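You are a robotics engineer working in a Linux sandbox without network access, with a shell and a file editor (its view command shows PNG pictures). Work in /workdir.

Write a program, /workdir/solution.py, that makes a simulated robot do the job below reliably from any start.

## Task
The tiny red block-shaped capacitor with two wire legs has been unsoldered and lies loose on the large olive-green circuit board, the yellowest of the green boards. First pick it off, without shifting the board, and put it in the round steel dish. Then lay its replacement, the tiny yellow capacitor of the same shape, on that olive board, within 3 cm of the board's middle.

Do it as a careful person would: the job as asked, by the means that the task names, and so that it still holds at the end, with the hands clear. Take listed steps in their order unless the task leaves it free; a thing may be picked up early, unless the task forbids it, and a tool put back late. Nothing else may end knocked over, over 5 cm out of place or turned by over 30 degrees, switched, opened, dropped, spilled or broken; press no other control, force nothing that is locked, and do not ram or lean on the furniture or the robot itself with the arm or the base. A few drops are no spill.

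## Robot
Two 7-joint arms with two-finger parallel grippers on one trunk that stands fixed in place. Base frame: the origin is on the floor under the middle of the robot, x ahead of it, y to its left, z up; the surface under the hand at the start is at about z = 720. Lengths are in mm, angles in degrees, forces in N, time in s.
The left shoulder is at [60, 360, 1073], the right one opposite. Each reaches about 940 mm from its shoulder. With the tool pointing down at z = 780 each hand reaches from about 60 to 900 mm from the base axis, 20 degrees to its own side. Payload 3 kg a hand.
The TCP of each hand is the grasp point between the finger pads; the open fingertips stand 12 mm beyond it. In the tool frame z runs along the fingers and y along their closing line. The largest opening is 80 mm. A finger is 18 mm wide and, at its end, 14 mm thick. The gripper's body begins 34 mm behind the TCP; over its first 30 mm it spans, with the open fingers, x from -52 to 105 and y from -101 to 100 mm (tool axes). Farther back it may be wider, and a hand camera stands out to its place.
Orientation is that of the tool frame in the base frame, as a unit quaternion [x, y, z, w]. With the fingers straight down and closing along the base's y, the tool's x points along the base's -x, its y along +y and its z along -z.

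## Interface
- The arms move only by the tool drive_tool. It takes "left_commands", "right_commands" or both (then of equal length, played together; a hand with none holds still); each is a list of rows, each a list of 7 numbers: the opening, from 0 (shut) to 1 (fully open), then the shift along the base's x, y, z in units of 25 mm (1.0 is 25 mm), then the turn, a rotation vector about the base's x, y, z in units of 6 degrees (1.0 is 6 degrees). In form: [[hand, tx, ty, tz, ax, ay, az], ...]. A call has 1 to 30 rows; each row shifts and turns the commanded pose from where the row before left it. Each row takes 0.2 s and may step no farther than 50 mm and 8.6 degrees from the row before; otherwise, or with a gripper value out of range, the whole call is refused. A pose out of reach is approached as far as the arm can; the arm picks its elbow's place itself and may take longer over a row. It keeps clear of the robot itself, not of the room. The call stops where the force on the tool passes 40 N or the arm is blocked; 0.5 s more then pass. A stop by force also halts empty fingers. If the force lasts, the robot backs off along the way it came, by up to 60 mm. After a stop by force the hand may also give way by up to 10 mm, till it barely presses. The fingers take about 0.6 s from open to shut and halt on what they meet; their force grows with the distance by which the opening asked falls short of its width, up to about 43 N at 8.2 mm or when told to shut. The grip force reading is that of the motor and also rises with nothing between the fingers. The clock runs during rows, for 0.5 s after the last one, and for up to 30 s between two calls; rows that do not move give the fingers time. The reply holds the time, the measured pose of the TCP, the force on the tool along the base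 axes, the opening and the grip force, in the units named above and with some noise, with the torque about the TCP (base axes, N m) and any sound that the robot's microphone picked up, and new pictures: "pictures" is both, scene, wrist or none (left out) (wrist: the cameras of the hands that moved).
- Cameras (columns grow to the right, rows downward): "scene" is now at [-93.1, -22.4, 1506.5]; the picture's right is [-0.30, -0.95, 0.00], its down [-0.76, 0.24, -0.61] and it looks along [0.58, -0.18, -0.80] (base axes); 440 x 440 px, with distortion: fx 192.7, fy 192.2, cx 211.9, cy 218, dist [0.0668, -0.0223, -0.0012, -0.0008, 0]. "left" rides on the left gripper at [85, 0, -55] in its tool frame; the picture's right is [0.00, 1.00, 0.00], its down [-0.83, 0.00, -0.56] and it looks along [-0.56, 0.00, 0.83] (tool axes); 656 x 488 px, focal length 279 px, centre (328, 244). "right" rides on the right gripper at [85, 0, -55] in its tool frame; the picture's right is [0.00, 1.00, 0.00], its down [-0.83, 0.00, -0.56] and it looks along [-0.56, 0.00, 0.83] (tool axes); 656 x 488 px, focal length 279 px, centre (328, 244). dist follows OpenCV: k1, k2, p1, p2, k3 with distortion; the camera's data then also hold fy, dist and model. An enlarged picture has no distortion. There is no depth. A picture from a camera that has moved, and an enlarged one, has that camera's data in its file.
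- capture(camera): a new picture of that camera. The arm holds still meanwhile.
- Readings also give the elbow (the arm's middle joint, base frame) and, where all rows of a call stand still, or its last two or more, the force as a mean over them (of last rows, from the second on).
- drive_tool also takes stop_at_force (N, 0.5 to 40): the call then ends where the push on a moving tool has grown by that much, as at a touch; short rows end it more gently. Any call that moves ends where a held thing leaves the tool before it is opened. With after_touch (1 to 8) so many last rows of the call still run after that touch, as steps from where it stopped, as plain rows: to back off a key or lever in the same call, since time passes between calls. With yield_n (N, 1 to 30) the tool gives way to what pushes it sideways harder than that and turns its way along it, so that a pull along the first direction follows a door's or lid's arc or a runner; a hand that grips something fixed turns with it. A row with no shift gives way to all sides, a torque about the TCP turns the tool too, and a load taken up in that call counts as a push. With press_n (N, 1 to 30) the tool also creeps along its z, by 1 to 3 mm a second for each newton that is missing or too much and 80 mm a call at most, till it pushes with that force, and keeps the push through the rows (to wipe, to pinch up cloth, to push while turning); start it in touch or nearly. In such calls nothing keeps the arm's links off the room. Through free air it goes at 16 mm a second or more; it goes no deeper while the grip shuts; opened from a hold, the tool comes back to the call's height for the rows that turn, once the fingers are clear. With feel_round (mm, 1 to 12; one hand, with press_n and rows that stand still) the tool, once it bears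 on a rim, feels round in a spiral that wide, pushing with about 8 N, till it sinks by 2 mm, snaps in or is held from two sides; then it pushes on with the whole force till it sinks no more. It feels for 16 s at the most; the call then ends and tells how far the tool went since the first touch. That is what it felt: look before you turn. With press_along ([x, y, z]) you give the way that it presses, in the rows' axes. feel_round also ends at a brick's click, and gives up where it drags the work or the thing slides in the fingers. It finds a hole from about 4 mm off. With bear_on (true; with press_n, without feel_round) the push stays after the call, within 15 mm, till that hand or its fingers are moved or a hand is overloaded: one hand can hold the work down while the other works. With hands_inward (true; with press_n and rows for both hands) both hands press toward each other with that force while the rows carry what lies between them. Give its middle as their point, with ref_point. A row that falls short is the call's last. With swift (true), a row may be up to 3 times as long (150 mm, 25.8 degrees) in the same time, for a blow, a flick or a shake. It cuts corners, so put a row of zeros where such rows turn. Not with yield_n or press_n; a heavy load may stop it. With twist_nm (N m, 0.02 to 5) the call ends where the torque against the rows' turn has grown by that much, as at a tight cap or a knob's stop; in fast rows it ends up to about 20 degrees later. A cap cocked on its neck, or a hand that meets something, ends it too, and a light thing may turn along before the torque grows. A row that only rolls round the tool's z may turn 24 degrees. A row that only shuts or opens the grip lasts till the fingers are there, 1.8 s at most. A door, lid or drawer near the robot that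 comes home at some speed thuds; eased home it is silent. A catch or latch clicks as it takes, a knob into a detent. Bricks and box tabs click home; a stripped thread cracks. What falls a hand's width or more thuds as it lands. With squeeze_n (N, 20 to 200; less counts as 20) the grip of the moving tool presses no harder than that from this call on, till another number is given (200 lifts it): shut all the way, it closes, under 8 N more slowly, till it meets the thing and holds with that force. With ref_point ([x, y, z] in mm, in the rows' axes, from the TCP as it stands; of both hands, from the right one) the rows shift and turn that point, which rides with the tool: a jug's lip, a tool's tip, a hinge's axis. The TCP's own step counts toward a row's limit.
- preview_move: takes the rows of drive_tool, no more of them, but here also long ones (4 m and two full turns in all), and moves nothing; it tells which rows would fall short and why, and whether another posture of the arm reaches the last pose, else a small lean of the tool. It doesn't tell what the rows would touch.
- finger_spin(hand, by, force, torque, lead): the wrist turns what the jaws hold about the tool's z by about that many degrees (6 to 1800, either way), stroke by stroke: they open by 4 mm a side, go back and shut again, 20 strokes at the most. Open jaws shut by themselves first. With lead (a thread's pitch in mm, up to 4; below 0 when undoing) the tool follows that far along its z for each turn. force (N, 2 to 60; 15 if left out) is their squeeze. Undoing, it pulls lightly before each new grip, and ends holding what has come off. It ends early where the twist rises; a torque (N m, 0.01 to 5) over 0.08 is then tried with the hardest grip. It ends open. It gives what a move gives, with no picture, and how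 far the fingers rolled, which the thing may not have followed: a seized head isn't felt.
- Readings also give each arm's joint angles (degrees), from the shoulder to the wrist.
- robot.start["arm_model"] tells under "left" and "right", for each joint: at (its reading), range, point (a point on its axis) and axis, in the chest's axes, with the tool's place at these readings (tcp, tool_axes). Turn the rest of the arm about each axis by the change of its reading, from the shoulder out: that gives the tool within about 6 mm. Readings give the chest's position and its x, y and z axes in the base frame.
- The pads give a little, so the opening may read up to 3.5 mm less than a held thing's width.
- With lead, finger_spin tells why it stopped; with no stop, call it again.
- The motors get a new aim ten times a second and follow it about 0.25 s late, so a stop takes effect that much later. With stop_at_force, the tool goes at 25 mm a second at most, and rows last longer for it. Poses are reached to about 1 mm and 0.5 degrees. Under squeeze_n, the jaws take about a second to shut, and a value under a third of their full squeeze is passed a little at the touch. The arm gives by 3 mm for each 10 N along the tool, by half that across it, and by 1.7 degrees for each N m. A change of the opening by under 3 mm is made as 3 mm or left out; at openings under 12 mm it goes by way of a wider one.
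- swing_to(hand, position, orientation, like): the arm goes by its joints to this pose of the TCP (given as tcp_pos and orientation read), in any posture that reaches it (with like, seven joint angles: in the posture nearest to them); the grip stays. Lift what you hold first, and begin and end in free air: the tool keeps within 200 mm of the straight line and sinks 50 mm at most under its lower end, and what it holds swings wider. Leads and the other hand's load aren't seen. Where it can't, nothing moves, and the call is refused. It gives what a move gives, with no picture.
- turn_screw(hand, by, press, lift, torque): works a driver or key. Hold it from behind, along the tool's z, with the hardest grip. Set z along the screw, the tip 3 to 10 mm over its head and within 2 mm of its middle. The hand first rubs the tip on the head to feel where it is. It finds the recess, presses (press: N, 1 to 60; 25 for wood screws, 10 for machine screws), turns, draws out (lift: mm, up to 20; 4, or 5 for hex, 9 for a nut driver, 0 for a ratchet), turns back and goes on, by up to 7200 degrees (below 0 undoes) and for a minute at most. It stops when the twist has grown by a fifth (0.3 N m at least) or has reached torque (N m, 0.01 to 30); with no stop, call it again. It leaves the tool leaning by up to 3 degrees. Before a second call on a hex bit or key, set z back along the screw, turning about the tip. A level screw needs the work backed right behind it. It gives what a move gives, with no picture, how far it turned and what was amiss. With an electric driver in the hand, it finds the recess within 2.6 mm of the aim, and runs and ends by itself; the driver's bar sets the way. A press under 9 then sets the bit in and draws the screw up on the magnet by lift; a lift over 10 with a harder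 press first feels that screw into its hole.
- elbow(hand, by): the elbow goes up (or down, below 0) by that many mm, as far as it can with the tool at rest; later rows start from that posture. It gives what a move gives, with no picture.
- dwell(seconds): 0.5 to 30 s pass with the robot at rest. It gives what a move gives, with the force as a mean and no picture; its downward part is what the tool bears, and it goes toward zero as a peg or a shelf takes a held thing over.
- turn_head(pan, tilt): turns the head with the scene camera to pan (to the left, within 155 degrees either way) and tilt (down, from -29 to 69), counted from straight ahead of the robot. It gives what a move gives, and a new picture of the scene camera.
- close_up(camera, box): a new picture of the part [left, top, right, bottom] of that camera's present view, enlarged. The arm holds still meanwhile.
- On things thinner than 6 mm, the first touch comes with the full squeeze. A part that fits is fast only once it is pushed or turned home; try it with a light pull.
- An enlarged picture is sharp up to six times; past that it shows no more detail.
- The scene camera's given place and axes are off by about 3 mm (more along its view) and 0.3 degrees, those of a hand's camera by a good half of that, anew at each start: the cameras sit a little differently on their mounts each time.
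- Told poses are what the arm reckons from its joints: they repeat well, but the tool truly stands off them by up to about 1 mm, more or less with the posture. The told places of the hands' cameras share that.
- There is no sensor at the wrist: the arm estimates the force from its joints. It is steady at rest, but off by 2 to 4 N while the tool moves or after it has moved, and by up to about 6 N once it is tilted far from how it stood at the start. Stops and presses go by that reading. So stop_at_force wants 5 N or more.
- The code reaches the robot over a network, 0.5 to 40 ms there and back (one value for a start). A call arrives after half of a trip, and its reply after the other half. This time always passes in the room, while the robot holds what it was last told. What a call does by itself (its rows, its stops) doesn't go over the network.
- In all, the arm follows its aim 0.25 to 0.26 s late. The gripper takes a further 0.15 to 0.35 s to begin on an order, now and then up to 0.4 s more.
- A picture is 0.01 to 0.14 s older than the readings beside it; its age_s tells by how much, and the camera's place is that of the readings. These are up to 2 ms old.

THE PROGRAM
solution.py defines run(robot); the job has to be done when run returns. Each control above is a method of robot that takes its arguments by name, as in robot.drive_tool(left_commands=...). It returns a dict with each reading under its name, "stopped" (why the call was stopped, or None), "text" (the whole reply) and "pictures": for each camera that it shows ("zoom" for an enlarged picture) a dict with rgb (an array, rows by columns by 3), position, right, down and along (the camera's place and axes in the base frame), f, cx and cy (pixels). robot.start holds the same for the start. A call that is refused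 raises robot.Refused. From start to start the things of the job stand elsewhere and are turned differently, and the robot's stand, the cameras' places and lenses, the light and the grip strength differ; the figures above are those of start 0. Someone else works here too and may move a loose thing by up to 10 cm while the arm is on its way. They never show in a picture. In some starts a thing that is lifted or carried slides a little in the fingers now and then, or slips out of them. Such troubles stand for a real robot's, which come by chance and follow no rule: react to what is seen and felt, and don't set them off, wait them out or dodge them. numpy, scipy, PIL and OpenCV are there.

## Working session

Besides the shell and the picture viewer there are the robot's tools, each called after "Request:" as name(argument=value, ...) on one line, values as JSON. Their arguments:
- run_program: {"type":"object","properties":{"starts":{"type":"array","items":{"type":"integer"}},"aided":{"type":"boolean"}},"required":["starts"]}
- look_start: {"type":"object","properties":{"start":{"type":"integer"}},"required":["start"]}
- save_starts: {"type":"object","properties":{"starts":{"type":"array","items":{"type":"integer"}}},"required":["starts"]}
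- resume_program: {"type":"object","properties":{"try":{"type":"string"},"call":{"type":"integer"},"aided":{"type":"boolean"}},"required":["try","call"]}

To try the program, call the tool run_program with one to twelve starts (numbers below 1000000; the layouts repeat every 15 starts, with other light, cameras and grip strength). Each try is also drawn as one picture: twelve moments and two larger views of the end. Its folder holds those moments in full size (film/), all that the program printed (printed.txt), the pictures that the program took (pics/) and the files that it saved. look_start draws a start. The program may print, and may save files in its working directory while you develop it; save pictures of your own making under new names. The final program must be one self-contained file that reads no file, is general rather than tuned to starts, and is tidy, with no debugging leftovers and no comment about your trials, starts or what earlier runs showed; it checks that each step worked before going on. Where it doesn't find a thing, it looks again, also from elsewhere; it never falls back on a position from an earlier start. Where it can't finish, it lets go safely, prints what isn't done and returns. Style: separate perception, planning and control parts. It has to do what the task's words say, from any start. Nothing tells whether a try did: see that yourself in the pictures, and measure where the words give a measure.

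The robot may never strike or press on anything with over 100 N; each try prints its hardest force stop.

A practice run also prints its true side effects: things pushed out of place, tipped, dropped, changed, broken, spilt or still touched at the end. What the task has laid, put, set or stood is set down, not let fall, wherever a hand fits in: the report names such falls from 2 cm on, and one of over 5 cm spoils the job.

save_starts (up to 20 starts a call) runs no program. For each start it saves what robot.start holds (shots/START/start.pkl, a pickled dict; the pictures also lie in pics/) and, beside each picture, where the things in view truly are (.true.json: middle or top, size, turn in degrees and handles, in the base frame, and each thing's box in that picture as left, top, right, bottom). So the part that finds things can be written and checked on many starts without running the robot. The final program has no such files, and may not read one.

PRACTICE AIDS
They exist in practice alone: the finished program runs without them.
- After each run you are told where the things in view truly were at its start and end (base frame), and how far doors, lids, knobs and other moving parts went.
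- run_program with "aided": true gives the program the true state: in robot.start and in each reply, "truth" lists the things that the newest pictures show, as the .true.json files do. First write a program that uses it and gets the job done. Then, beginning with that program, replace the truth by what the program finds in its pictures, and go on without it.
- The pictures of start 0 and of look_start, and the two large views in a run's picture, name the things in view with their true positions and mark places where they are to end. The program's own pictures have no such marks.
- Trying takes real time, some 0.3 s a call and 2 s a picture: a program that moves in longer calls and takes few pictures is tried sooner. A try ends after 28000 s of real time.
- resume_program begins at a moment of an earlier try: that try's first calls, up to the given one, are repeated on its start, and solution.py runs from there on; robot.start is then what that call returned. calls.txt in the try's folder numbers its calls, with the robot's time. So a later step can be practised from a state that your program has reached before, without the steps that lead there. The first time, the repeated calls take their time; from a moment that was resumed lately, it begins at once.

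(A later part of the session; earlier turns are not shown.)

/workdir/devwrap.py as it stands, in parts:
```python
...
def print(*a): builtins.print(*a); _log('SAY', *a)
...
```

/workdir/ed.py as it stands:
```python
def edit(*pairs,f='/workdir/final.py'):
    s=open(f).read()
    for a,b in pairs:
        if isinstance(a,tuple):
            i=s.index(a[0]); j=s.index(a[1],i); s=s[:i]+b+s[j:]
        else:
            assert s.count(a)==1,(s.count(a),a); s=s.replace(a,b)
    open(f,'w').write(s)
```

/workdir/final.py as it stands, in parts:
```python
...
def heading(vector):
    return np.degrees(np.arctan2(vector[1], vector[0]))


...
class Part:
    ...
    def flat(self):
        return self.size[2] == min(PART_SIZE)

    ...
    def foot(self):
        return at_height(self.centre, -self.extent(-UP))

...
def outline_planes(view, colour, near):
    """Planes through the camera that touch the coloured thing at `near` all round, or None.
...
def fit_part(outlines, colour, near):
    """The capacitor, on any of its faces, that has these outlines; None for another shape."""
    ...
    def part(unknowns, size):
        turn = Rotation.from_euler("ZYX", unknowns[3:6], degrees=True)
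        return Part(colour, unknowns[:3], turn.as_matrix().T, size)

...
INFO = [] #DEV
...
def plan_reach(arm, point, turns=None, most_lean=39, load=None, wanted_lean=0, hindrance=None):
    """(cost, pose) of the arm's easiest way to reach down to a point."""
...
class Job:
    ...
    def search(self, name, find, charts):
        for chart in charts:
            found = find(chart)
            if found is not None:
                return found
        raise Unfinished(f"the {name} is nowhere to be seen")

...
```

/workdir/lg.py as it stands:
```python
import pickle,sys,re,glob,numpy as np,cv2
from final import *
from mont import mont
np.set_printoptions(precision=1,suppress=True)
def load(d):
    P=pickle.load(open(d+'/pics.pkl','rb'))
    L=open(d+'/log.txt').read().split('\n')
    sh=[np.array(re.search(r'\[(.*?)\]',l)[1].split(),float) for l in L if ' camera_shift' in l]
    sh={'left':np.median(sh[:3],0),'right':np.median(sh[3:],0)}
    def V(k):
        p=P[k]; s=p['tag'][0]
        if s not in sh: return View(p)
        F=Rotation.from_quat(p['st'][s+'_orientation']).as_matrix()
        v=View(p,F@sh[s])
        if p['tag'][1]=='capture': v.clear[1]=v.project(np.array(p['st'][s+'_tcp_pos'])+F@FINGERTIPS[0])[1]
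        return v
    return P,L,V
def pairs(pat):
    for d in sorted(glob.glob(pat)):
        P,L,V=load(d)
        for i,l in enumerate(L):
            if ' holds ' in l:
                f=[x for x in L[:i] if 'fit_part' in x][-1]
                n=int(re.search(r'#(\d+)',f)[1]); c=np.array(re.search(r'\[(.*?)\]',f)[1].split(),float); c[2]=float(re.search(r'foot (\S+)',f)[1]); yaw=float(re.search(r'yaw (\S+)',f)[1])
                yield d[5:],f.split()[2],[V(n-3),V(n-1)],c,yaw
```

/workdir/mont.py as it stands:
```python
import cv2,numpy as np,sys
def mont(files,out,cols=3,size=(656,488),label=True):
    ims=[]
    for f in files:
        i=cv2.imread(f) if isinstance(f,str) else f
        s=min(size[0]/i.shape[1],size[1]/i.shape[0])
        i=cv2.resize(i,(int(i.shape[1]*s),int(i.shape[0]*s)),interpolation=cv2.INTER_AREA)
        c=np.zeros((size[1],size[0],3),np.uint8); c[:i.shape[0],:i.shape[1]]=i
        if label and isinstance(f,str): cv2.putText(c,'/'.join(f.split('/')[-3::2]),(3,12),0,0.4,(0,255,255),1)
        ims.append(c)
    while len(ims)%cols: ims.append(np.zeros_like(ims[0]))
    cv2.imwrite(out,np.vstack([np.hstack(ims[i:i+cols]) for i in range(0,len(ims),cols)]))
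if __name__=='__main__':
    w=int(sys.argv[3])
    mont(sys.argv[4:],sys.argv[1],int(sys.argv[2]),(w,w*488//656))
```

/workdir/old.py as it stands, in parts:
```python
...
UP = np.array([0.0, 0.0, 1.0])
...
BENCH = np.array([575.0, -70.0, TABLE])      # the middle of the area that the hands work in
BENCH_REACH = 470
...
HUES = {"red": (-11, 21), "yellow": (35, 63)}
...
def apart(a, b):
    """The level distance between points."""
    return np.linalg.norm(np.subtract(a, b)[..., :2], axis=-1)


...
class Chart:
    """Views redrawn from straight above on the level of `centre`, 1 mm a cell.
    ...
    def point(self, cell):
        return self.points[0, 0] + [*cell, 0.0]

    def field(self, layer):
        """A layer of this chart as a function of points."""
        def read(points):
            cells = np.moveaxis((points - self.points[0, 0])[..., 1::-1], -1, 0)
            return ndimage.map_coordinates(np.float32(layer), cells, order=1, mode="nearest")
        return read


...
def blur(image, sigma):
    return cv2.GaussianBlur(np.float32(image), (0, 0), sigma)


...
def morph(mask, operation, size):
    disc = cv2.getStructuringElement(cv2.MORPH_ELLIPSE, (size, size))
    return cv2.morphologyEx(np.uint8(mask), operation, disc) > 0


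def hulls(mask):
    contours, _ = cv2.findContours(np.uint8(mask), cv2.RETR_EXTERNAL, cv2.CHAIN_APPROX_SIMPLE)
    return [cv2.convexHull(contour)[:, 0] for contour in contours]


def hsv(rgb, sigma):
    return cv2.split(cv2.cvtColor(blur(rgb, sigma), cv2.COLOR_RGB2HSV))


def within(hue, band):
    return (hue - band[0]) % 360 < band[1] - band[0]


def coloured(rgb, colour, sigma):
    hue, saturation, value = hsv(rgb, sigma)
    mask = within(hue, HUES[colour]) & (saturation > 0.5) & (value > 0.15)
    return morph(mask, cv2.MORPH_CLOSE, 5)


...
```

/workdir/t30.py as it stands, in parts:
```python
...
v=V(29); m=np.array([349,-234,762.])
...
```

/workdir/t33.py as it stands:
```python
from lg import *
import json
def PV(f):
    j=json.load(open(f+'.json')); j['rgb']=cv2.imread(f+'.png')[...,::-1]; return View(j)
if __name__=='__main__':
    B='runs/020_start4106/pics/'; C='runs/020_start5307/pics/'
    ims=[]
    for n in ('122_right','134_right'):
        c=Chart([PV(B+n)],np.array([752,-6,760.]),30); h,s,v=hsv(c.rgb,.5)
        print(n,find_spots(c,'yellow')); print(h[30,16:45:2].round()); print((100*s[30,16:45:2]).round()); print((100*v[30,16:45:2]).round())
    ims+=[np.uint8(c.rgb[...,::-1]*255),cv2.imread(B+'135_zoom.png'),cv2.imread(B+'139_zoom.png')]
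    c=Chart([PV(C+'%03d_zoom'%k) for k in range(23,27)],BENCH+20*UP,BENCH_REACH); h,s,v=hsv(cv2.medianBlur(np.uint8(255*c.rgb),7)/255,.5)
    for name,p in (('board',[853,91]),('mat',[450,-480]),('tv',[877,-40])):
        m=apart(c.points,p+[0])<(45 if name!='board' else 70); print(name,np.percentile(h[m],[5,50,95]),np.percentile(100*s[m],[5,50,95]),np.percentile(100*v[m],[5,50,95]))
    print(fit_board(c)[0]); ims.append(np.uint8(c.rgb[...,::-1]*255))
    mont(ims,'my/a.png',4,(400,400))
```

View /workdir/my/a.png

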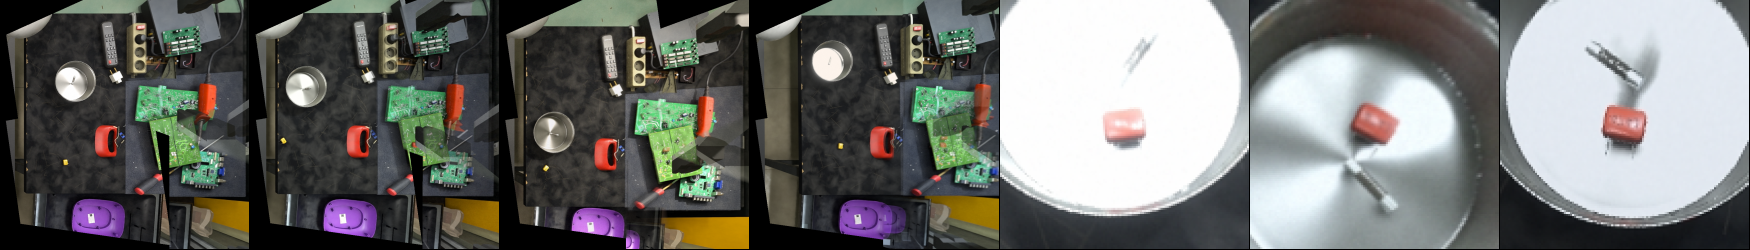

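```bash
cd /workdir && python - <<'E'
from ed import edit
edit(
(('def find_spots','def find_surface'),'''def small_patches(chart, mask):
    """Yield the middles of a mask's patches that are about a capacitor's size."""
    for hull in hulls(morph(mask, cv2.MORPH_OPEN, 3)):
        cell, size, _ = cv2.minAreaRect(hull)
        if min(size) > 4 and max(size) < 42 and 70 < cv2.contourArea(hull) < 750:
            yield chart.point(cell)


def find_spots(chart, colour, near=None, doubted=()):
    """Spots of a capacitor's colour and about its size; vivid, near, undoubted ones first."""
    hue, saturation, value = hsv(chart.rgb, 0.5)
    washed_out = within(hue, np.add(HUES[colour], (-5, 5))) & (saturation > 0.27) & (value > 0.65)
    pure = coloured(chart.rgb, colour, 0.5)
    wide = morph(pure | washed_out, cv2.MORPH_CLOSE, 5)
    vividness = chart.field(blur(np.ptp(chart.rgb, axis=2) * wide, 5))

    def rank(spot):
        distance = 0 if near is None else min(apart(spot, near), 200)
        doubts = sum(apart(spot, other) < 45 for other in doubted)
        return distance / 300 + 0.3 * doubts - vividness(spot[None])[0]

    spots = []
    for spot in (*small_patches(chart, wide), *small_patches(chart, pure)):
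        if all(apart(spot, other) > 15 for other in spots):
            spots.append(spot)
    return sorted(spots, key=rank)


'''))
E
python t35.py | cut -c1-400
cat > t37.py <<'E'
from t33 import *
import old
n=0
for d in sorted(glob.glob('runs/00[7-9]_start*')+glob.glob('runs/01[09]_start*')+glob.glob('runs/020_start*')):
    c=Chart([PV(f[:-4]) for f in sorted(glob.glob(d+'/pics/*_zoom.png'))[:4]],BENCH+5*UP,BENCH_REACH)
    a,b=old.find_spots(c,'yellow'),find_spots(c,'yellow'); n+=1
    print('%d/%d%s'%(len(a),len(b),'' if apart(a[0],b[0])<3 else '!'+d),end=' ')
E
python t37.py
```

```text
red 186 [[179, 403, 185, 405], [152, 353, 185, 411], [177, 397, 185, 410], [168, 385, 181, 390]]
yellow 168 [[168, 246, 168, 362], [167, 187, 168, 339], [168, 279, 168, 614], [167, 190, 168, 208]]
[('008_start0', 27, 'red')]
[[array([751.5,  -9.5, 760. ]), array([696.1,  56.9, 760. ]), array([728.5,  93. , 760. ])], [array([752.2,  -9.3, 760. ]), array([696.3,  57.4, 760. ]), array([729.2,  93.2, 760. ])]]
6/9 7/9 6/9!runs/008_start0 6/10 7/9 7/12 4/7 5/9 6/8 8/10 8/10 8/11 4/7 15/22 4/9 5/6 8/10 5/7 9/11 7/9 6/10 8/11 6/10 5/10 7/10 6/9 8/10 8/9!runs/010_start42 8/12 5/8!runs/010_start51 5/7 5/8 6/9 5/10 7/9 6/8 5/8 4/9 5/8 7/9 5/7 7/8 8/10 5/7 7/9!runs/020_start2704 8/10 5/6!runs/020_start4106 9/11 8/10 7/10 8/11 4/8 
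```

```bash
cd /workdir && cat > t37.py <<'E'
from t33 import *
import old
Y={0:(286,79),1:(394,182),3:(306,184),4:(549,221),5:(582,104),6:(481,135),7:(478,155),8:(372,188),9:(466,10),11:(232,-5),12:(623,246),13:(281,187),14:(290,99)}
for d in ['runs/008_start0','runs/010_start42','runs/010_start51','runs/020_start2704','runs/020_start4106']:
    c=Chart([PV(f[:-4]) for f in sorted(glob.glob(d+'/pics/*_zoom.png'))[:4]],BENCH+5*UP,BENCH_REACH)
    a,b=old.find_spots(c,'yellow'),find_spots(c,'yellow')
    print(Y.get(int(d.split('start')[1])%15),[x[:2].round().tolist() for x in a[:2]],[x[:2].round().tolist() for x in b[:2]])
E
python t37.py; sed -i 's/axis=2) \* wide, 5/axis=2) * pure, 5/' final.py; python t37.py; python t35.py | cut -c1-300
```

```text
(286, 79) [[279.0, 77.0], [743.0, -259.0]] [[283.0, 76.0], [743.0, -259.0]]
(623, 246) [[619.0, 243.0], [793.0, -319.0]] [[622.0, 242.0], [852.0, 216.0]]
(481, 135) [[479.0, 143.0], [800.0, -409.0]] [[482.0, 140.0], [800.0, -409.0]]
(549, 221) [[552.0, 231.0], [699.0, -363.0]] [[553.0, 228.0], [699.0, -363.0]]
(232, -5) [[682.0, -409.0], [685.0, -302.0]] [[229.0, 1.0], [685.0, -302.0]]
(286, 79) [[279.0, 77.0], [743.0, -259.0]] [[283.0, 76.0], [743.0, -259.0]]
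(623, 246) [[619.0, 243.0], [793.0, -319.0]] [[622.0, 242.0], [793.0, -319.0]]
(481, 135) [[479.0, 143.0], [800.0, -409.0]] [[482.0, 140.0], [800.0, -409.0]]
(549, 221) [[552.0, 231.0], [699.0, -363.0]] [[553.0, 228.0], [699.0, -363.0]]
(232, -5) [[682.0, -409.0], [685.0, -302.0]] [[682.0, -409.0], [685.0, -302.0]]
red 186 [[179, 403, 185, 405], [152, 353, 185, 411], [177, 397, 185, 410], [168, 385, 181, 390]]
yellow 168 [[168, 246, 168, 362], [167, 187, 168, 339], [168, 279, 168, 614], [167, 190, 168, 208]]
[('008_start0', 27, 'red')]
[[array([751.5,  -9.5, 760. ]), array([696.1,  56.9, 760. ]), array([728.5,  93. , 760. ])], [array([752.2,  -9.3, 760. ]), array([696.3,  57.4, 760. ]), array([729.2,  93.2, 760. ])]]
```

```bash
cd /workdir && sed -i 's/axis=2) \* pure, 5/axis=2) * wide, 5/' final.py && cat > t38.py <<'E'
from t33 import *
import copy
from multiprocessing import Pool
cv2.setNumThreads(1)
c=Chart([PV(f[:-4]) for f in sorted(glob.glob('runs/020_start4106/pics/*_zoom.png'))[:4]],np.array([229,1,725.]),30); h,s,v=hsv(c.rgb,.5)
print(h[30,20:41:3].round(),(100*s[30,20:41:3]).round(),(100*v[30,20:41:3]).round())
def wash(v,g,cast):
    w=copy.copy(v); lin=v.rgb**2.2*g*np.float32(cast); w.rgb=np.float32(np.clip(lin,0,1)**(1/2.2)); return w
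VAR=[(1.5,(.87,1,1.15)),(1.5,(1.15,1,.85)),(.6,(.87,1,1.15)),(.6,(1.15,1,.85))]
def one(d):
    P,L,V=load(d); out=[]
    for i,l in enumerate(L):
        if ' fit_part' in l and 'None' not in l:
            n=int(re.search(r'#(\d+)',l)[1]); c=np.array(re.search(r'\[(.*?)\]',l)[1].split(),float); col=l.split()[2]
            ch=Chart([V(n)],c+4*UP,5); h,s,v=hsv(ch.rgb,.5); row=[np.median((h+90)%360-90),np.median(s)]
            for g,cast in VAR:
                o=[outline_planes(wash(V(k),g,cast),col,c) for k in (n-2,n)]
                p=None if any(x is None for x in o) else fit_part(o,col,c)
                row.append(99 if p is None else np.linalg.norm(p.centre-c))
            out.append((d[5:],n,col,row))
    return out
R=sum(Pool(6).map(one,sorted(glob.glob('runs/009_start*')+glob.glob('runs/01[09]_start*'))),[])
for col in HUES:
    A=np.array([r[3] for r in R if r[2]==col]); print(col,len(A),'hue',np.percentile(A[:,0],[0,5,50,95,100]),'sat',np.percentile(100*A[:,1],[0,5,50]),'fail',(A[:,2:]>50).sum(0),'>1.5',(A[:,2:]>1.5).sum(0))
E
python t38.py
```

```text
[45. 49. 56. 60. 59. 58. 60.] [41. 68. 31. 25. 38. 45. 31.] [ 14.  67.  99.  99. 100.  95. 100.]
red 98 hue [ 5.3  7.2  9.4 12.3 16.5] sat [41.2 47.7 60.1] fail [0 2 0 0] >1.5 [0 2 0 0]
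yellow 98 hue [42.6 45.4 48.6 56.9 60.9] sat [34.1 43.9 67.2] fail [0 1 0 1] >1.5 [0 1 0 1]
```

```bash
cd /workdir && grep -v '#DEV' final.py > solution.py && python -c "import solution" && awk 'length>100{print FILENAME": "FNR}' solution.py; grep -nE "open\(|pickle|truth|INFO|DEV|start [0-9]|trial" solution.py; diff sol_020.py solution.py | grep -c '^[<>]'; md5sum solution.py
```

```text
38
994fa0edec4eec4d38eafbfe450aabc1  solution.py
```

Request:
run_program(starts=[30001,45002,60007,75008,90010,120011,150012,210006,330009,480003])

```text
start 30001: the program ran to its end; ended at 159 s after 112 calls; force stops 0; side effects: none; picture: runs/021_start30001/film.png
truly, at the start (base frame, mm): red film capacitor middle [763.0, -5.0, 759.0], turned -90.0 degrees; steel parts dish middle [388.0, -332.0, 741.0], turned -39.0 degrees; new yellow film capacitor middle [394.0, 182.0, 724.0], turned -138.0 degrees; olive power supply board middle [803.0, -9.0, 738.0], turned -101.0 degrees; long screwdriver middle [851.0, 74.0, 730.0], turned -35.0 degrees; blackened glass fuse middle [402.0, -331.0, 737.0], turned -9.0 degrees; small grey capacitor middle [775.0, 35.0, 759.0], turned -121.0 degrees; jack lead's cut tail middle [625.0, 18.0, 721.0]; cut-off white plug middle [606.0, -255.0, 727.0], turned -118.0 degrees; red handle housing middle [568.0, -3.0, 730.0], turned -89.0 degrees; cut jack lead middle [637.0, -2.0, 722.0], turned -90.0 degrees; cream wire offcut middle [608.0, -15.0, 733.0]; black remote control middle [578.0, -375.0, 729.0], turned -8.0 degrees; tiny blue sensor board middle [635.0, -26.0, 724.0], turned -40.0 degrees; black iron plug middle [684.0, -386.0, 743.0], turned -90.0 degrees; slate capacitor middle [704.0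, -97.0, 744.0], turned 132.0 degrees
truly, at the end (base frame, mm): red film capacitor middle [382.0, -344.0, 738.0], turned -110.0 degrees; steel parts dish middle [388.0, -332.0, 741.0], turned -39.0 degrees; new yellow film capacitor middle [807.0, -10.0, 759.0], turned -28.0 degrees; olive power supply board middle [803.0, -9.0, 738.0], turned -101.0 degrees; blackened glass fuse middle [402.0, -331.0, 737.0], turned -9.0 degrees; small flux brush middle [556.0, -731.0, 724.0], turned -88.0 degrees; flux tin lid middle [610.0, -730.0, 739.0], turned -90.0 degrees; black remote control middle [578.0, -375.0, 729.0], turned -8.0 degrees; tin of flux paste middle [610.0, -730.0, 730.0], turned -90.0 degrees; red strip switch middle [677.0, -428.0, 751.0], turned to -12.0 degrees (shut -12.0, open 12.0); black iron plug middle [684.0, -386.0, 743.0], turned -90.0 degrees
truly, parts that move: red strip switch turns from -12 (shut) to 12 (open) degrees: -12 at the start, -12 to -12 on the way, -12 at the end
Done: the red capacitor lies in the dish, the yellow one on the board's middle.

start 45002: the program ran to its end; ended at 129 s after 108 calls; force stops 0; side effects: none; picture: runs/021_start45002/film.png
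truly, at the start (base frame, mm): red film capacitor middle [713.0, 45.0, 759.0], turned -90.0 degrees; steel parts dish middle [336.0, 1.0, 741.0], turned 147.0 degrees; olive power supply board middle [753.0, 41.0, 738.0], turned -101.0 degrees; fat black capacitor middle [723.0, -73.0, 747.0], turned 87.0 degrees; teal disc capacitor middle [754.0, -81.0, 743.0], turned -53.0 degrees; slate capacitor middle [654.0, -47.0, 744.0], turned 132.0 degrees; small black capacitor middle [760.0, -19.0, 759.0], turned 134.0 degrees; slim navy capacitor middle [778.0, -88.0, 744.0], turned -23.0 degrees; big navy capacitor middle [791.0, -103.0, 746.0], turned -28.0 degrees; small clear cup middle [688.0, -207.0, 730.0], turned -48.0 degrees; long television board middle [777.0, -84.0, 732.0], turned -83.0 degrees; black 220uF capacitor middle [821.0, -101.0, 745.0], turned -73.0 degrees; black cable offcut middle [749.0, -215.0, 728.0]; orange soldering iron middle [852.0, -70.0, 756.0], turned -81.0 degrees; bent shield plate middle [759.0, -231.0, 731.0], turned -90.0 degrees; amplifier board middle [761.0, -324.0, 767.0], turned -99.0 degrees
truly, at the end (base frame, mm): steel parts dish middle [336.0, 1.0, 741.0], turned 147.0 degrees; new yellow film capacitor middle [750.0, 40.0, 759.0], turned -23.0 degrees; olive power supply board middle [753.0, 41.0, 738.0], turned -101.0 degrees; small flux brush middle [506.0, -680.0, 724.0], turned -88.0 degrees; flux tin lid middle [560.0, -680.0, 739.0], turned -90.0 degrees; tin of flux paste middle [560.0, -680.0, 730.0], turned -90.0 degrees; red strip switch middle [627.0, -377.0, 751.0], turned to -12.0 degrees (shut -12.0, open 12.0); black remote control middle [528.0, -325.0, 729.0], turned -8.0 degrees; block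 battery middle [600.0, -790.0, 744.0], turned -80.0 degrees; black iron plug middle [634.0, -335.0, 743.0], turned -90.0 degrees; blue solder sucker middle [525.0, -833.0, 730.0], turned -90.0 degrees; soldering iron rest middle [730.0, -600.0, 753.0], turned -90.0 degrees; reel of solder wire middle [686.0, -738.0, 737.0], turned -90.0 degrees; solder sucker release button middle [525.0, -892.0, 743.0], slid to -0.0 (shut 0.0, open 3.0)
truly, parts that move: red strip switch turns from -12 (shut) to 12 (open) degrees: -12 at the start, -12 to -12 on the way, -12 at the end; solder sucker release button slides from 0 (shut) to 3 (open) mm: -0 at the start, -0 to -0 on the way, -0 at the end
Done: the red capacitor lies in the dish, the yellow one on the board's middle.

start 60007: the program ran to its end; ended at 130 s after 108 calls; force stops 0; side effects: none; picture: runs/021_start60007/film.png
truly, at the start (base frame, mm): red film capacitor middle [763.0, 95.0, 759.0], turned -90.0 degrees; steel parts dish middle [370.0, -221.0, 741.0], turned 16.0 degrees; new yellow film capacitor middle [478.0, 155.0, 724.0], turned -29.0 degrees; olive power supply board middle [803.0, 91.0, 738.0], turned -101.0 degrees; black iron plug middle [684.0, -286.0, 743.0], turned -90.0 degrees; cut-off white plug middle [606.0, -155.0, 727.0], turned -118.0 degrees; red strip switch middle [677.0, -328.0, 751.0], turned to -12.0 degrees (shut -12.0, open 12.0); black remote control middle [578.0, -275.0, 729.0], turned -8.0 degrees; small clear cup middle [738.0, -157.0, 730.0], turned -48.0 degrees; amplifier board middle [811.0, -274.0, 767.0], turned -99.0 degrees; red speaker wire middle [774.0, -203.0, 723.0]; long brown button board middle [774.0, -211.0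, 726.0], turned -87.0 degrees; black cable offcut middle [799.0, -165.0, 728.0]; bent shield plate middle [809.0, -181.0, 731.0], turned -90.0 degrees; slate capacitor middle [704.0, 3.0, 744.0], turned 132.0 degrees; fat black capacitor middle [773.0, -23.0, 747.0], turned 87.0 degrees
truly, at the end (base frame, mm): red film capacitor middle [379.0, -235.0, 738.0], turned -63.0 degrees; steel parts dish middle [370.0, -221.0, 741.0], turned 16.0 degrees; new yellow film capacitor middle [799.0, 91.0, 759.0], turned -20.0 degrees; olive power supply board middle [803.0, 91.0, 738.0], turned -101.0 degrees; small flux brush middle [556.0, -631.0, 724.0], turned -88.0 degrees; flux tin lid middle [610.0, -630.0, 739.0], turned -90.0 degrees; tin of flux paste middle [610.0, -630.0, 730.0], turned -90.0 degrees; block battery middle [650.0, -740.0, 744.0], turned -80.0 degrees; blue solder sucker middle [575.0, -784.0, 730.0], turned -90.0 degrees; solder sucker release button middle [575.0, -842.0, 743.0], slid to -0.0 (shut 0.0, open 3.0); black remote control middle [578.0, -275.0, 729.0], turned -8.0 degrees; red strip switch middle [677.0, -328.0, 751.0], turned to -12.0 degrees (shut -12.0, open 12.0)
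truly, parts that move: red strip switch turns from -12 (shut) to 12 (open) degrees: -12 at the start, -12 to -12 on the way, -12 at the end; solder sucker release button slides from 0 (shut) to 3 (open) mm: -0 at the start, -0 to -0 on the way, -0 at the end
Done: the red capacitor lies in the dish, the yellow one on the board's middle.

start 75008: the program ran to its end; ended at 136 s after 108 calls; force stops 0; side effects: none; picture: runs/021_start75008/film.png
truly, at the start (base frame, mm): red film capacitor middle [713.0, -5.0, 759.0], turned -90.0 degrees; steel parts dish middle [370.0, -108.0, 741.0], turned -12.0 degrees; olive power supply board middle [753.0, -9.0, 738.0], turned -101.0 degrees; cut-off white plug middle [556.0, -255.0, 727.0], turned -118.0 degrees; black iron plug middle [634.0, -386.0, 743.0], turned -90.0 degrees; black remote control middle [528.0, -375.0, 729.0], turned -8.0 degrees; long screwdriver middle [801.0, 74.0, 730.0], turned -35.0 degrees; small clear cup middle [688.0, -257.0, 730.0], turned -48.0 degrees; red strip switch middle [627.0, -428.0, 751.0], turned to -12.0 degrees (shut -12.0, open 12.0); slate capacitor middle [654.0, -97.0, 744.0], turned 132.0 degrees; fat black capacitor middle [723.0, -123.0, 747.0], turned 87.0 degrees; red speaker wire middle [724.0, -303.0, 723.0]; amplifier board middle [761.0, -374.0, 767.0], turned -99.0 degrees; long brown button board middle [724.0, -311.0, 726.0], turned -87.0 degrees; black cable offcut middle [749.0, -265.0, 728.0]; cream wire offcut middle [558.0, -15.0, 733.0]
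truly, at the end (base frame, mm): steel parts dish middle [370.0, -108.0, 741.0], turned -12.0 degrees; new yellow film capacitor middle [751.0, -6.0, 759.0], turned -28.0 degrees; olive power supply board middle [753.0, -9.0, 738.0], turned -101.0 degrees; small flux brush middle [506.0, -731.0, 724.0], turned -88.0 degrees; flux tin lid middle [560.0, -730.0, 739.0], turned -90.0 degrees; black remote control middle [528.0, -375.0, 729.0], turned -8.0 degrees; red strip switch middle [627.0, -428.0, 751.0], turned to -12.0 degrees (shut -12.0, open 12.0); tin of flux paste middle [560.0, -730.0, 730.0], turned -90.0 degrees; black iron plug middle [634.0, -386.0, 743.0], turned -90.0 degrees; block battery middle [600.0, -840.0, 744.0], turned -80.0 degrees; soldering iron rest middle [730.0, -650.0, 753.0], turned -90.0 degrees; cut-off white plug middle [556.0, -255.0, 727.0], turned -118.0 degrees
truly, parts that move: red strip switch turns from -12 (shut) to 12 (open) degrees: -12 at the start, -12 to -12 on the way, -12 at the end
Done: the red capacitor lies in the dish, the yellow one on the board's middle.

start 90010: the program ran to its end; ended at 138 s after 110 calls; force stops 0; side effects: none; picture: runs/021_start90010/film.png
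truly, at the start (base frame, mm): red film capacitor middle [713.0, -5.0, 759.0], turned -90.0 degrees; steel parts dish middle [380.0, -224.0, 741.0], turned -103.0 degrees; new yellow film capacitor middle [368.0, 77.0, 724.0], turned 172.0 degrees; olive power supply board middle [753.0, -9.0, 738.0], turned -101.0 degrees; cut-off white plug middle [556.0, -255.0, 727.0], turned -118.0 degrees; black iron plug middle [634.0, -386.0, 743.0], turned -90.0 degrees; small clear cup middle [688.0, -257.0, 730.0], turned -48.0 degrees; black remote control middle [528.0, -375.0, 729.0], turned -8.0 degrees; slate capacitor middle [654.0, -97.0, 744.0], turned 132.0 degrees; red strip switch middle [627.0, -428.0, 751.0], turned to -12.0 degrees (shut -12.0, open 12.0); fat black capacitor middle [723.0, -123.0, 747.0], turned 87.0 degrees; red speaker wire middle [724.0, -303.0, 723.0]; long brown button board middle [724.0, -311.0, 726.0], turned -87.0 degrees; black cable offcut middle [749.0, -265.0, 728.0]; amplifier board middle [761.0, -374.0, 767.0], turned -99.0 degrees; bent shield plate middle [759.0, -281.0, 731.0], turned -90.0 degrees
truly, at the end (base frame, mm): red film capacitor middle [360.0, -212.0, 738.0], turned -31.0 degrees; steel parts dish middle [380.0, -224.0, 741.0], turned -103.0 degrees; new yellow film capacitor middle [757.0, -15.0, 759.0], turned 92.0 degrees; olive power supply board middle [753.0, -9.0, 738.0], turned -101.0 degrees; small flux brush middle [506.0, -731.0, 724.0], turned -88.0 degrees; flux tin lid middle [560.0, -730.0, 739.0], turned -90.0 degrees; black remote control middle [528.0, -375.0, 729.0], turned -8.0 degrees; red strip switch middle [627.0, -428.0, 751.0], turned to -12.0 degrees (shut -12.0, open 12.0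); tin of flux paste middle [560.0, -730.0, 730.0], turned -90.0 degrees; black iron plug middle [634.0, -386.0, 743.0], turned -90.0 degrees; blackened glass fuse middle [388.0, -236.0, 737.0], turned -73.0 degrees; block battery middle [600.0, -840.0, 744.0], turned -80.0 degrees; soldering iron rest middle [730.0, -650.0, 753.0], turned -90.0 degrees; cut-off white plug middle [556.0, -255.0, 727.0], turned -118.0 degrees
truly, parts that move: red strip switch turns from -12 (shut) to 12 (open) degrees: -12 at the start, -12 to -12 on the way, -12 at the end
Done: the red capacitor lies in the dish, the yellow one on the board's middle.

start 120011: the program ran to its end; ended at 150 s after 112 calls; force stops 0; side effects: none; picture: runs/021_start120011/film.png
truly, at the start (base frame, mm): red film capacitor middle [713.0, -5.0, 759.0], turned -90.0 degrees; steel parts dish middle [303.0, -205.0, 741.0], turned -39.0 degrees; new yellow film capacitor middle [232.0, -5.0, 724.0], turned -32.0 degrees; olive power supply board middle [753.0, -9.0, 738.0], turned -101.0 degrees; red handle housing middle [518.0, -3.0, 730.0], turned -89.0 degrees; cream wire offcut middle [558.0, -15.0, 733.0]; jack lead's cut tail middle [575.0, 19.0, 721.0]; cut jack lead middle [587.0, -2.0, 722.0], turned -90.0 degrees; tiny blue sensor board middle [585.0, -26.0, 724.0], turned -40.0 degrees; long screwdriver middle [801.0, 75.0, 730.0], turned -35.0 degrees; small grey capacitor middle [725.0, 35.0, 759.0], turned -121.0 degrees; slate capacitor middle [654.0, -97.0, 744.0], turned 132.0 degrees; cut-off white plug middle [556.0, -255.0, 727.0], turned -118.0 degrees; black remote control middle [528.0, -375.0, 729.0], turned -8.0 degrees; blackened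 glass fuse middle [317.0, -203.0, 737.0], turned -9.0 degrees; small black capacitor middle [760.0, -69.0, 759.0], turned 134.0 degrees
truly, at the end (base frame, mm): steel parts dish middle [303.0, -205.0, 741.0], turned -39.0 degrees; new yellow film capacitor middle [750.0, -7.0, 759.0], turned -26.0 degrees; olive power supply board middle [753.0, -9.0, 738.0], turned -101.0 degrees; small flux brush middle [506.0, -730.0, 724.0], turned -88.0 degrees; flux tin lid middle [560.0, -730.0, 739.0], turned -90.0 degrees; black remote control middle [528.0, -375.0, 729.0], turned -8.0 degrees; red strip switch middle [627.0, -427.0, 751.0], turned to -12.0 degrees (shut -12.0, open 12.0); tin of flux paste middle [560.0, -730.0, 730.0], turned -90.0 degrees; black iron plug middle [634.0, -385.0, 743.0], turned -90.0 degrees; block battery middle [600.0, -840.0, 744.0], turned -80.0 degrees; soldering iron rest middle [730.0, -650.0, 753.0], turned -90.0 degrees; cut-off white plug middle [556.0, -255.0, 727.0], turned -118.0 degrees
truly, parts that move: red strip switch turns from -12 (shut) to 12 (open) degrees: -12 at the start, -12 to -12 on the way, -12 at the end
Done: the red capacitor lies in the dish, the yellow one on the board's middle.

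start 150012: the program ran to its end; ended at 166 s after 132 calls; force stops 0; side effects: none; picture: runs/021_start150012/film.png
truly, at the start (base frame, mm): red film capacitor middle [813.0, 95.0, 759.0], turned -90.0 degrees; steel parts dish middle [432.0, -197.0, 741.0], turned -76.0 degrees; new yellow film capacitor middle [623.0, 246.0, 724.0], turned -148.0 degrees; olive power supply board middle [853.0, 91.0, 738.0], turned -101.0 degrees; red handle housing middle [618.0, 97.0, 730.0], turned -89.0 degrees; cream wire offcut middle [658.0, 85.0, 733.0]; cut-off white plug middle [656.0, -155.0, 727.0], turned -118.0 degrees; blackened glass fuse middle [444.0, -204.0, 737.0], turned -46.0 degrees; black remote control middle [628.0, -275.0, 729.0], turned -8.0 degrees; tiny blue sensor board middle [685.0, 74.0, 724.0], turned -40.0 degrees; black iron plug middle [734.0, -285.0, 743.0], turned -90.0 degrees; red strip switch middle [727.0, -327.0, 751.0], turned to -12.0 degrees (shut -12.0, open 12.0); slate capacitor middle [754.0, 3.0, 744.0], turned 132.0 degrees; small clear cup middle [788.0, -157.0, 730.0], turned -48.0 degrees; long screwdriver middle [901.0, 175.0, 730.0], turned -35.0 degrees; fat black capacitor middle [823.0, -23.0, 747.0], turned 87.0 degrees
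truly, at the end (base frame, mm): red film capacitor middle [424.0, -209.0, 738.0], turned -132.0 degrees; steel parts dish middle [432.0, -197.0, 741.0], turned -76.0 degrees; new yellow film capacitor middle [850.0, 92.0, 759.0], turned -23.0 degrees; olive power supply board middle [853.0, 91.0, 738.0], turned -101.0 degrees; small flux brush middle [606.0, -630.0, 724.0], turned -88.0 degrees; flux tin lid middle [660.0, -630.0, 739.0], turned -90.0 degrees; tin of flux paste middle [660.0, -630.0, 730.0], turned -90.0 degrees; blue solder sucker middle [625.0, -783.0, 730.0], turned -90.0 degrees; block battery middle [700.0, -740.0, 744.0], turned -80.0 degrees
truly, parts that move: red strip switch turns from -12 (shut) to 12 (open) degrees: -12 at the start, -12 to -12 on the way, -12 at the end; solder sucker release button slides from 0 (shut) to 3 (open) mm: -0 at the start, -0 to -0 on the way, -0 at the end
The yellow capacitor: it slipped out of the fingers; trying again.
Done: the red capacitor lies in the dish, the yellow one on the board's middle.

start 210006: the program ran to its end; ended at 214 s after 173 calls; force stops 0; side effects: none; picture: runs/021_start210006/film.png
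truly, at the start (base frame, mm): red film capacitor middle [813.0, -5.0, 759.0], turned -90.0 degrees; steel parts dish middle [425.0, -387.0, 741.0], turned 43.0 degrees; olive power supply board middle [853.0, -9.0, 738.0], turned -101.0 degrees; red handle housing middle [618.0, -3.0, 730.0], turned -89.0 degrees; black remote control middle [628.0, -375.0, 729.0], turned -8.0 degrees; cream wire offcut middle [658.0, -15.0, 733.0]; black iron plug middle [734.0, -386.0, 743.0], turned -90.0 degrees; long screwdriver middle [901.0, 74.0, 730.0], turned -35.0 degrees; red strip switch middle [727.0, -428.0, 751.0], turned to -12.0 degrees (shut -12.0, open 12.0); cut jack lead middle [687.0, -2.0, 722.0], turned -90.0 degrees; cut-off white plug middle [656.0, -255.0, 727.0], turned -118.0 degrees; small grey capacitor middle [825.0, 35.0, 759.0], turned -121.0 degrees; tiny blue sensor board middle [685.0, -26.0, 724.0], turned -40.0 degrees; slate capacitor middle [754.0, -97.0, 744.0], turned 132.0 degrees; small clear cup middle [788.0, -257.0, 730.0], turned -48.0 degrees; amplifier board middle [861.0, -374.0, 767.0], turned -99.0 degrees
truly, at the end (base frame, mm): red film capacitor middle [445.0, -398.0, 738.0], turned 71.0 degrees; steel parts dish middle [425.0, -387.0, 741.0], turned 43.0 degrees; new yellow film capacitor middle [862.0, -11.0, 759.0], turned -114.0 degrees; olive power supply board middle [853.0, -9.0, 738.0], turned -101.0 degrees; blackened glass fuse middle [426.0, -373.0, 737.0], turned 73.0 degrees; small flux brush middle [606.0, -731.0, 724.0], turned -88.0 degrees; black remote control middle [628.0, -375.0, 729.0], turned -8.0 degrees; flux tin lid middle [660.0, -730.0, 739.0], turned -90.0 degrees; tin of flux paste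 middle [660.0, -730.0, 730.0], turned -90.0 degrees; red strip switch middle [727.0, -428.0, 751.0], turned to -12.0 degrees (shut -12.0, open 12.0); black iron plug middle [734.0, -386.0, 743.0], turned -90.0 degrees
truly, parts that move: red strip switch turns from -12 (shut) to 12 (open) degrees: -12 at the start, -12 to -12 on the way, -12 at the end
Done: the red capacitor lies in the dish, the yellow one on the board's middle.

start 330009: the program ran to its end; ended at 136 s after 109 calls; force stops 0; side effects: none; picture: runs/021_start330009/film.png
truly, at the start (base frame, mm): red film capacitor middle [813.0, -5.0, 759.0], turned -90.0 degrees; steel parts dish middle [409.0, -305.0, 741.0], turned -103.0 degrees; new yellow film capacitor middle [466.0, 10.0, 724.0], turned -174.0 degrees; olive power supply board middle [853.0, -9.0, 738.0], turned -101.0 degrees; blackened glass fuse middle [417.0, -317.0, 737.0], turned -73.0 degrees; cut-off white plug middle [656.0, -255.0, 727.0], turned -118.0 degrees; black remote control middle [628.0, -375.0, 729.0], turned -8.0 degrees; black iron plug middle [734.0, -386.0, 743.0], turned -90.0 degrees; red strip switch middle [727.0, -428.0, 751.0], turned to -12.0 degrees (shut -12.0, open 12.0); small clear cup middle [788.0, -257.0, 730.0], turned -48.0 degrees; slate capacitor middle [754.0, -97.0, 744.0], turned 132.0 degrees; red handle housing middle [618.0, -3.0, 730.0], turned -89.0 degrees; cream wire offcut middle [658.0, -15.0, 733.0]; tiny blue sensor board middle [685.0, -26.0, 724.0], turned -40.0 degrees; long brown button board middle [824.0, -311.0, 726.0], turned -87.0 degrees; cut jack lead middle [687.0, -2.0, 722.0], turned -90.0 degrees
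truly, at the end (base frame, mm): red film capacitor middle [391.0, -309.0, 738.0], turned 88.0 degrees; steel parts dish middle [409.0, -305.0, 741.0], turned -103.0 degrees; new yellow film capacitor middle [845.0, -13.0, 759.0], turned 35.0 degrees; olive power supply board middle [853.0, -9.0, 738.0], turned -101.0 degrees; blackened glass fuse middle [417.0, -317.0, 737.0], turned -73.0 degrees; small flux brush middle [606.0, -731.0, 724.0], turned -88.0 degrees; black remote control middle [628.0, -375.0, 729.0], turned -8.0 degrees; flux tin lid middle [660.0, -730.0, 739.0], turned -90.0 degrees; tin of flux paste middle [660.0, -730.0, 730.0], turned -90.0 degrees; red strip switch middle [727.0, -428.0, 751.0], turned to -12.0 degrees (shut -12.0, open 12.0); black iron plug middle [734.0, -386.0, 743.0], turned -90.0 degrees
truly, parts that move: red strip switch turns from -12 (shut) to 12 (open) degrees: -12 at the start, -12 to -12 on the way, -12 at the end
Done: the red capacitor lies in the dish, the yellow one on the board's middle.

start 480003: the program ran to its end; ended at 139 s after 109 calls; force stops 0; side effects: none; picture: runs/021_start480003/film.png
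truly, at the start (base frame, mm): red film capacitor middle [763.0, -5.0, 759.0], turned -90.0 degrees; steel parts dish middle [421.0, -152.0, 741.0], turned -103.0 degrees; olive power supply board middle [803.0, -9.0, 738.0], turned -101.0 degrees; red handle housing middle [568.0, -3.0, 730.0], turned -89.0 degrees; cream wire offcut middle [608.0, -15.0, 733.0]; long screwdriver middle [851.0, 74.0, 730.0], turned -35.0 degrees; cut jack lead middle [637.0, -2.0, 722.0], turned -90.0 degrees; cut-off white plug middle [606.0, -255.0, 727.0], turned -118.0 degrees; tiny blue sensor board middle [635.0, -26.0, 724.0], turned -40.0 degrees; black remote control middle [578.0, -375.0, 729.0], turned -8.0 degrees; black iron plug middle [684.0, -386.0, 743.0], turned -90.0 degrees; blackened glass fuse middle [428.0, -164.0, 737.0], turned -73.0 degrees; red strip switch middle [677.0, -428.0, 751.0], turned to -12.0 degrees (shut -12.0, open 12.0); small grey capacitor middle [775.0, 35.0, 759.0], turned -121.0 degrees; small clear cup middle [738.0, -257.0, 730.0], turned -48.0 degrees; slate capacitor middle [704.0, -97.0, 744.0], turned 132.0 degrees
truly, at the end (base frame, mm): red film capacitor middle [396.0, -160.0, 738.0], turned 20.0 degrees; steel parts dish middle [421.0, -152.0, 741.0], turned -103.0 degrees; new yellow film capacitor middle [812.0, -6.0, 759.0], turned -156.0 degrees; olive power supply board middle [803.0, -9.0, 738.0], turned -101.0 degrees; small flux brush middle [556.0, -731.0, 724.0], turned -88.0 degrees; flux tin lid middle [610.0, -730.0, 739.0], turned -90.0 degrees; black remote control middle [578.0, -375.0, 729.0], turned -8.0 degrees; tin of flux paste middle [610.0, -730.0, 730.0], turned -90.0 degrees; red strip switch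 middle [677.0, -428.0, 751.0], turned to -12.0 degrees (shut -12.0, open 12.0); black iron plug middle [684.0, -386.0, 743.0], turned -90.0 degrees
truly, parts that move: red strip switch turns from -12 (shut) to 12 (open) degrees: -12 at the start, -12 to -12 on the way, -12 at the end
Done: the red capacitor lies in the dish, the yellow one on the board's middle.
```

```bash
cd /workdir && ls runs/021_start210006/pics | grep -v json | sed 's/.png//; s/_zoom/z/; s/_left/L/; s/_right/R/; s/_scene/S/' | tail -n +10 | tr '\n' ' '; python - <<'E'
import glob
from mont import mont
fs=[]
for s in (45002,75008,120011):
    p=sorted(glob.glob('runs/021_start%d/pics/*.png'%s)); k=[i for i,f in enumerate(p) if 'scene' in f][2]; fs.append(p[k-2])
mont(fs,'my/a.png',3,(400,298))
E
```

```text
021S 022z 023z 024z 025z 028R 030R 032R 035R 036z 038R 039z 043R 044z 046R 047z 056R 057z 067R 069R 070z 072R 073z 077S 078z 079z 080z 081z 084R 085z 087R 088z 092R 093z 095R 096z 106R 107z 116R 118R 119z 122R 123z 126R 127z 129R 130z 139R 140z 149R 151R 152z 155R 156z 163L 164z 166L 167z 175L 176z 185L 191R 192z 194R 195z 
```

View /workdir/my/a.png

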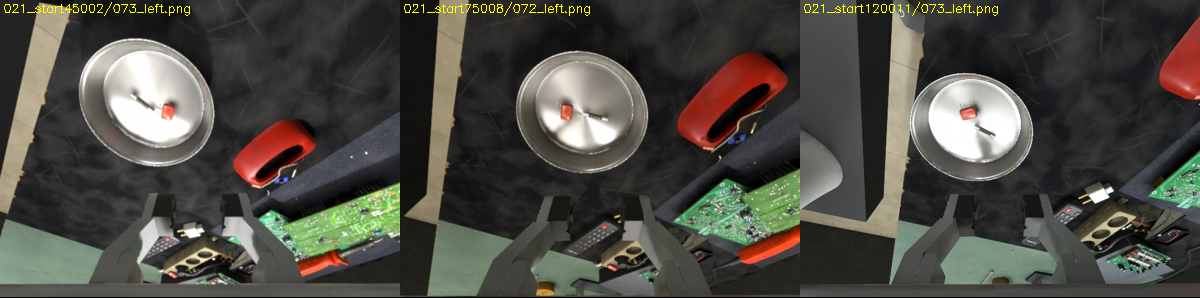

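```bash
cd /workdir && A=runs/021_start210006/pics; python mont.py my/a.png 5 340 $A/096_zoom.png $A/107_zoom.png $A/118_right.png $A/119_zoom.png $A/130_zoom.png $A/140_zoom.png $A/151_right.png $A/152_zoom.png $A/176_zoom.png $A/192_zoom.png; cat > t39.py <<'E'
from t33 import *
A='runs/021_start210006/pics/'
for a,b in ((85,88),(119,123),(152,156),(192,195)):
    vs=[PV(A+'%03d_zoom'%k) for k in (a,b)]; v=vs[0]; z=724 if a==85 else 760
    d=np.r_[(v.size/2-v.middle)/v.focal,1]@v.axes; c=v.eye+d*(z-v.eye[2])/d[2]
    p=fit_part([outline_planes(v,'yellow',c) for v in vs],'yellow',c); print(a,p.centre,p.size,round(heading(p.axes[0])),round(np.degrees(np.arccos(p.axes[2,2]))),p.foot[2].round(1),np.round(INFO,2))
for k in ('095_right','106_right','129_right','139_right','166_left','175_left'):
    v=PV(A+k); y=v.axes[0]; z=-.56*v.axes[1]+.83*v.axes[2]; print(k,'yaw',round(np.degrees(np.arctan2(-y[0],y[1]))),'lean',round(np.degrees(np.arcsin(np.cross(y,z)[2]))))
E
python t39.py
```

```text
85 [477.9 133.  724.5] (20.0, 14.0, 8.0) 89 1 720.4 [0.  0.8]
119 [865.1  -3.4 763.3] (20.0, 8.0, 14.0) 118 3 756.0 [0.1 0.4]
152 [870.5 -18.4 759.6] (20.0, 14.0, 8.0) 155 2 755.4 [0.1 0.6]
192 [859.6 -12.5 759.6] (20.0, 14.0, 8.0) 156 1 755.5 [0.1 0.6]
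095_right yaw -1 lean 0
106_right yaw -156 lean 27
129_right yaw -152 lean 33
139_right yaw -156 lean 30
166_left yaw 155 lean 38
175_left yaw 155 lean 30
```

View /workdir/my/a.png

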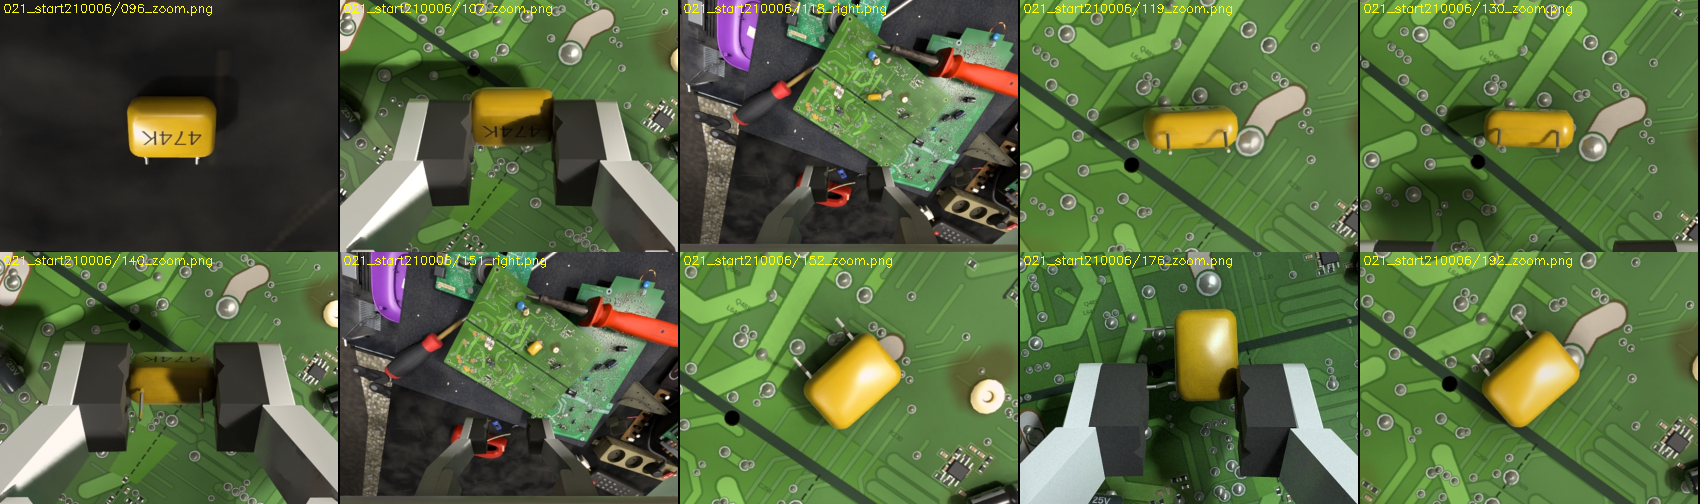

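```bash
cd /workdir && cp solution.py sol_021.py && cp final.py final_v5.py && python - <<'E'
from ed import edit
edit(
('def plan_grip(arm, part, crowding, relief):','def plan_grip(arm, part, site, crowding, relief):'),
('''so that one edge dips between the legs.
''','''so that one edge dips between the legs.
    They also take up half of the lean that the site calls for, to keep the part nearly level there.
'''),
('''    options = []
    for axis, size in zip(part.axes, part.size):''','''    _, at_site = plan_reach(arm, site.middle, most_lean=site.most_lean)
    least_lean = at_site.lean / 2 if part.flat else 0
    options = []
    for axis, size in zip(part.axes, part.size):'''),
('wanted_lean=lean,\n','wanted_lean=max(lean, least_lean),\n'),
('plan_grip(arm, part, crowding, self.relief)','plan_grip(arm, part, site, crowding, self.relief)'),
('''    A load that stood on edge is tipped so far that it comes to lie flat.
''','''    Where it is to lie flat, a load is kept nearly level, or tipped over if it stood on edge.
'''),
('''    lean = arm.taken_at.lean + 36 if site.wants_flat and not arm.load.flat else 0
''','''    lean = arm.taken_at.lean + (-15 if arm.load.flat else 36) if site.wants_flat else 0
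'''))
E
grep -v '#DEV' final.py > solution.py && python -c "import solution" && awk 'length>100{print FILENAME": "FNR}' solution.py; md5sum solution.py
```

```text
f37769e1617248a6320570d6e145ce00  solution.py
```

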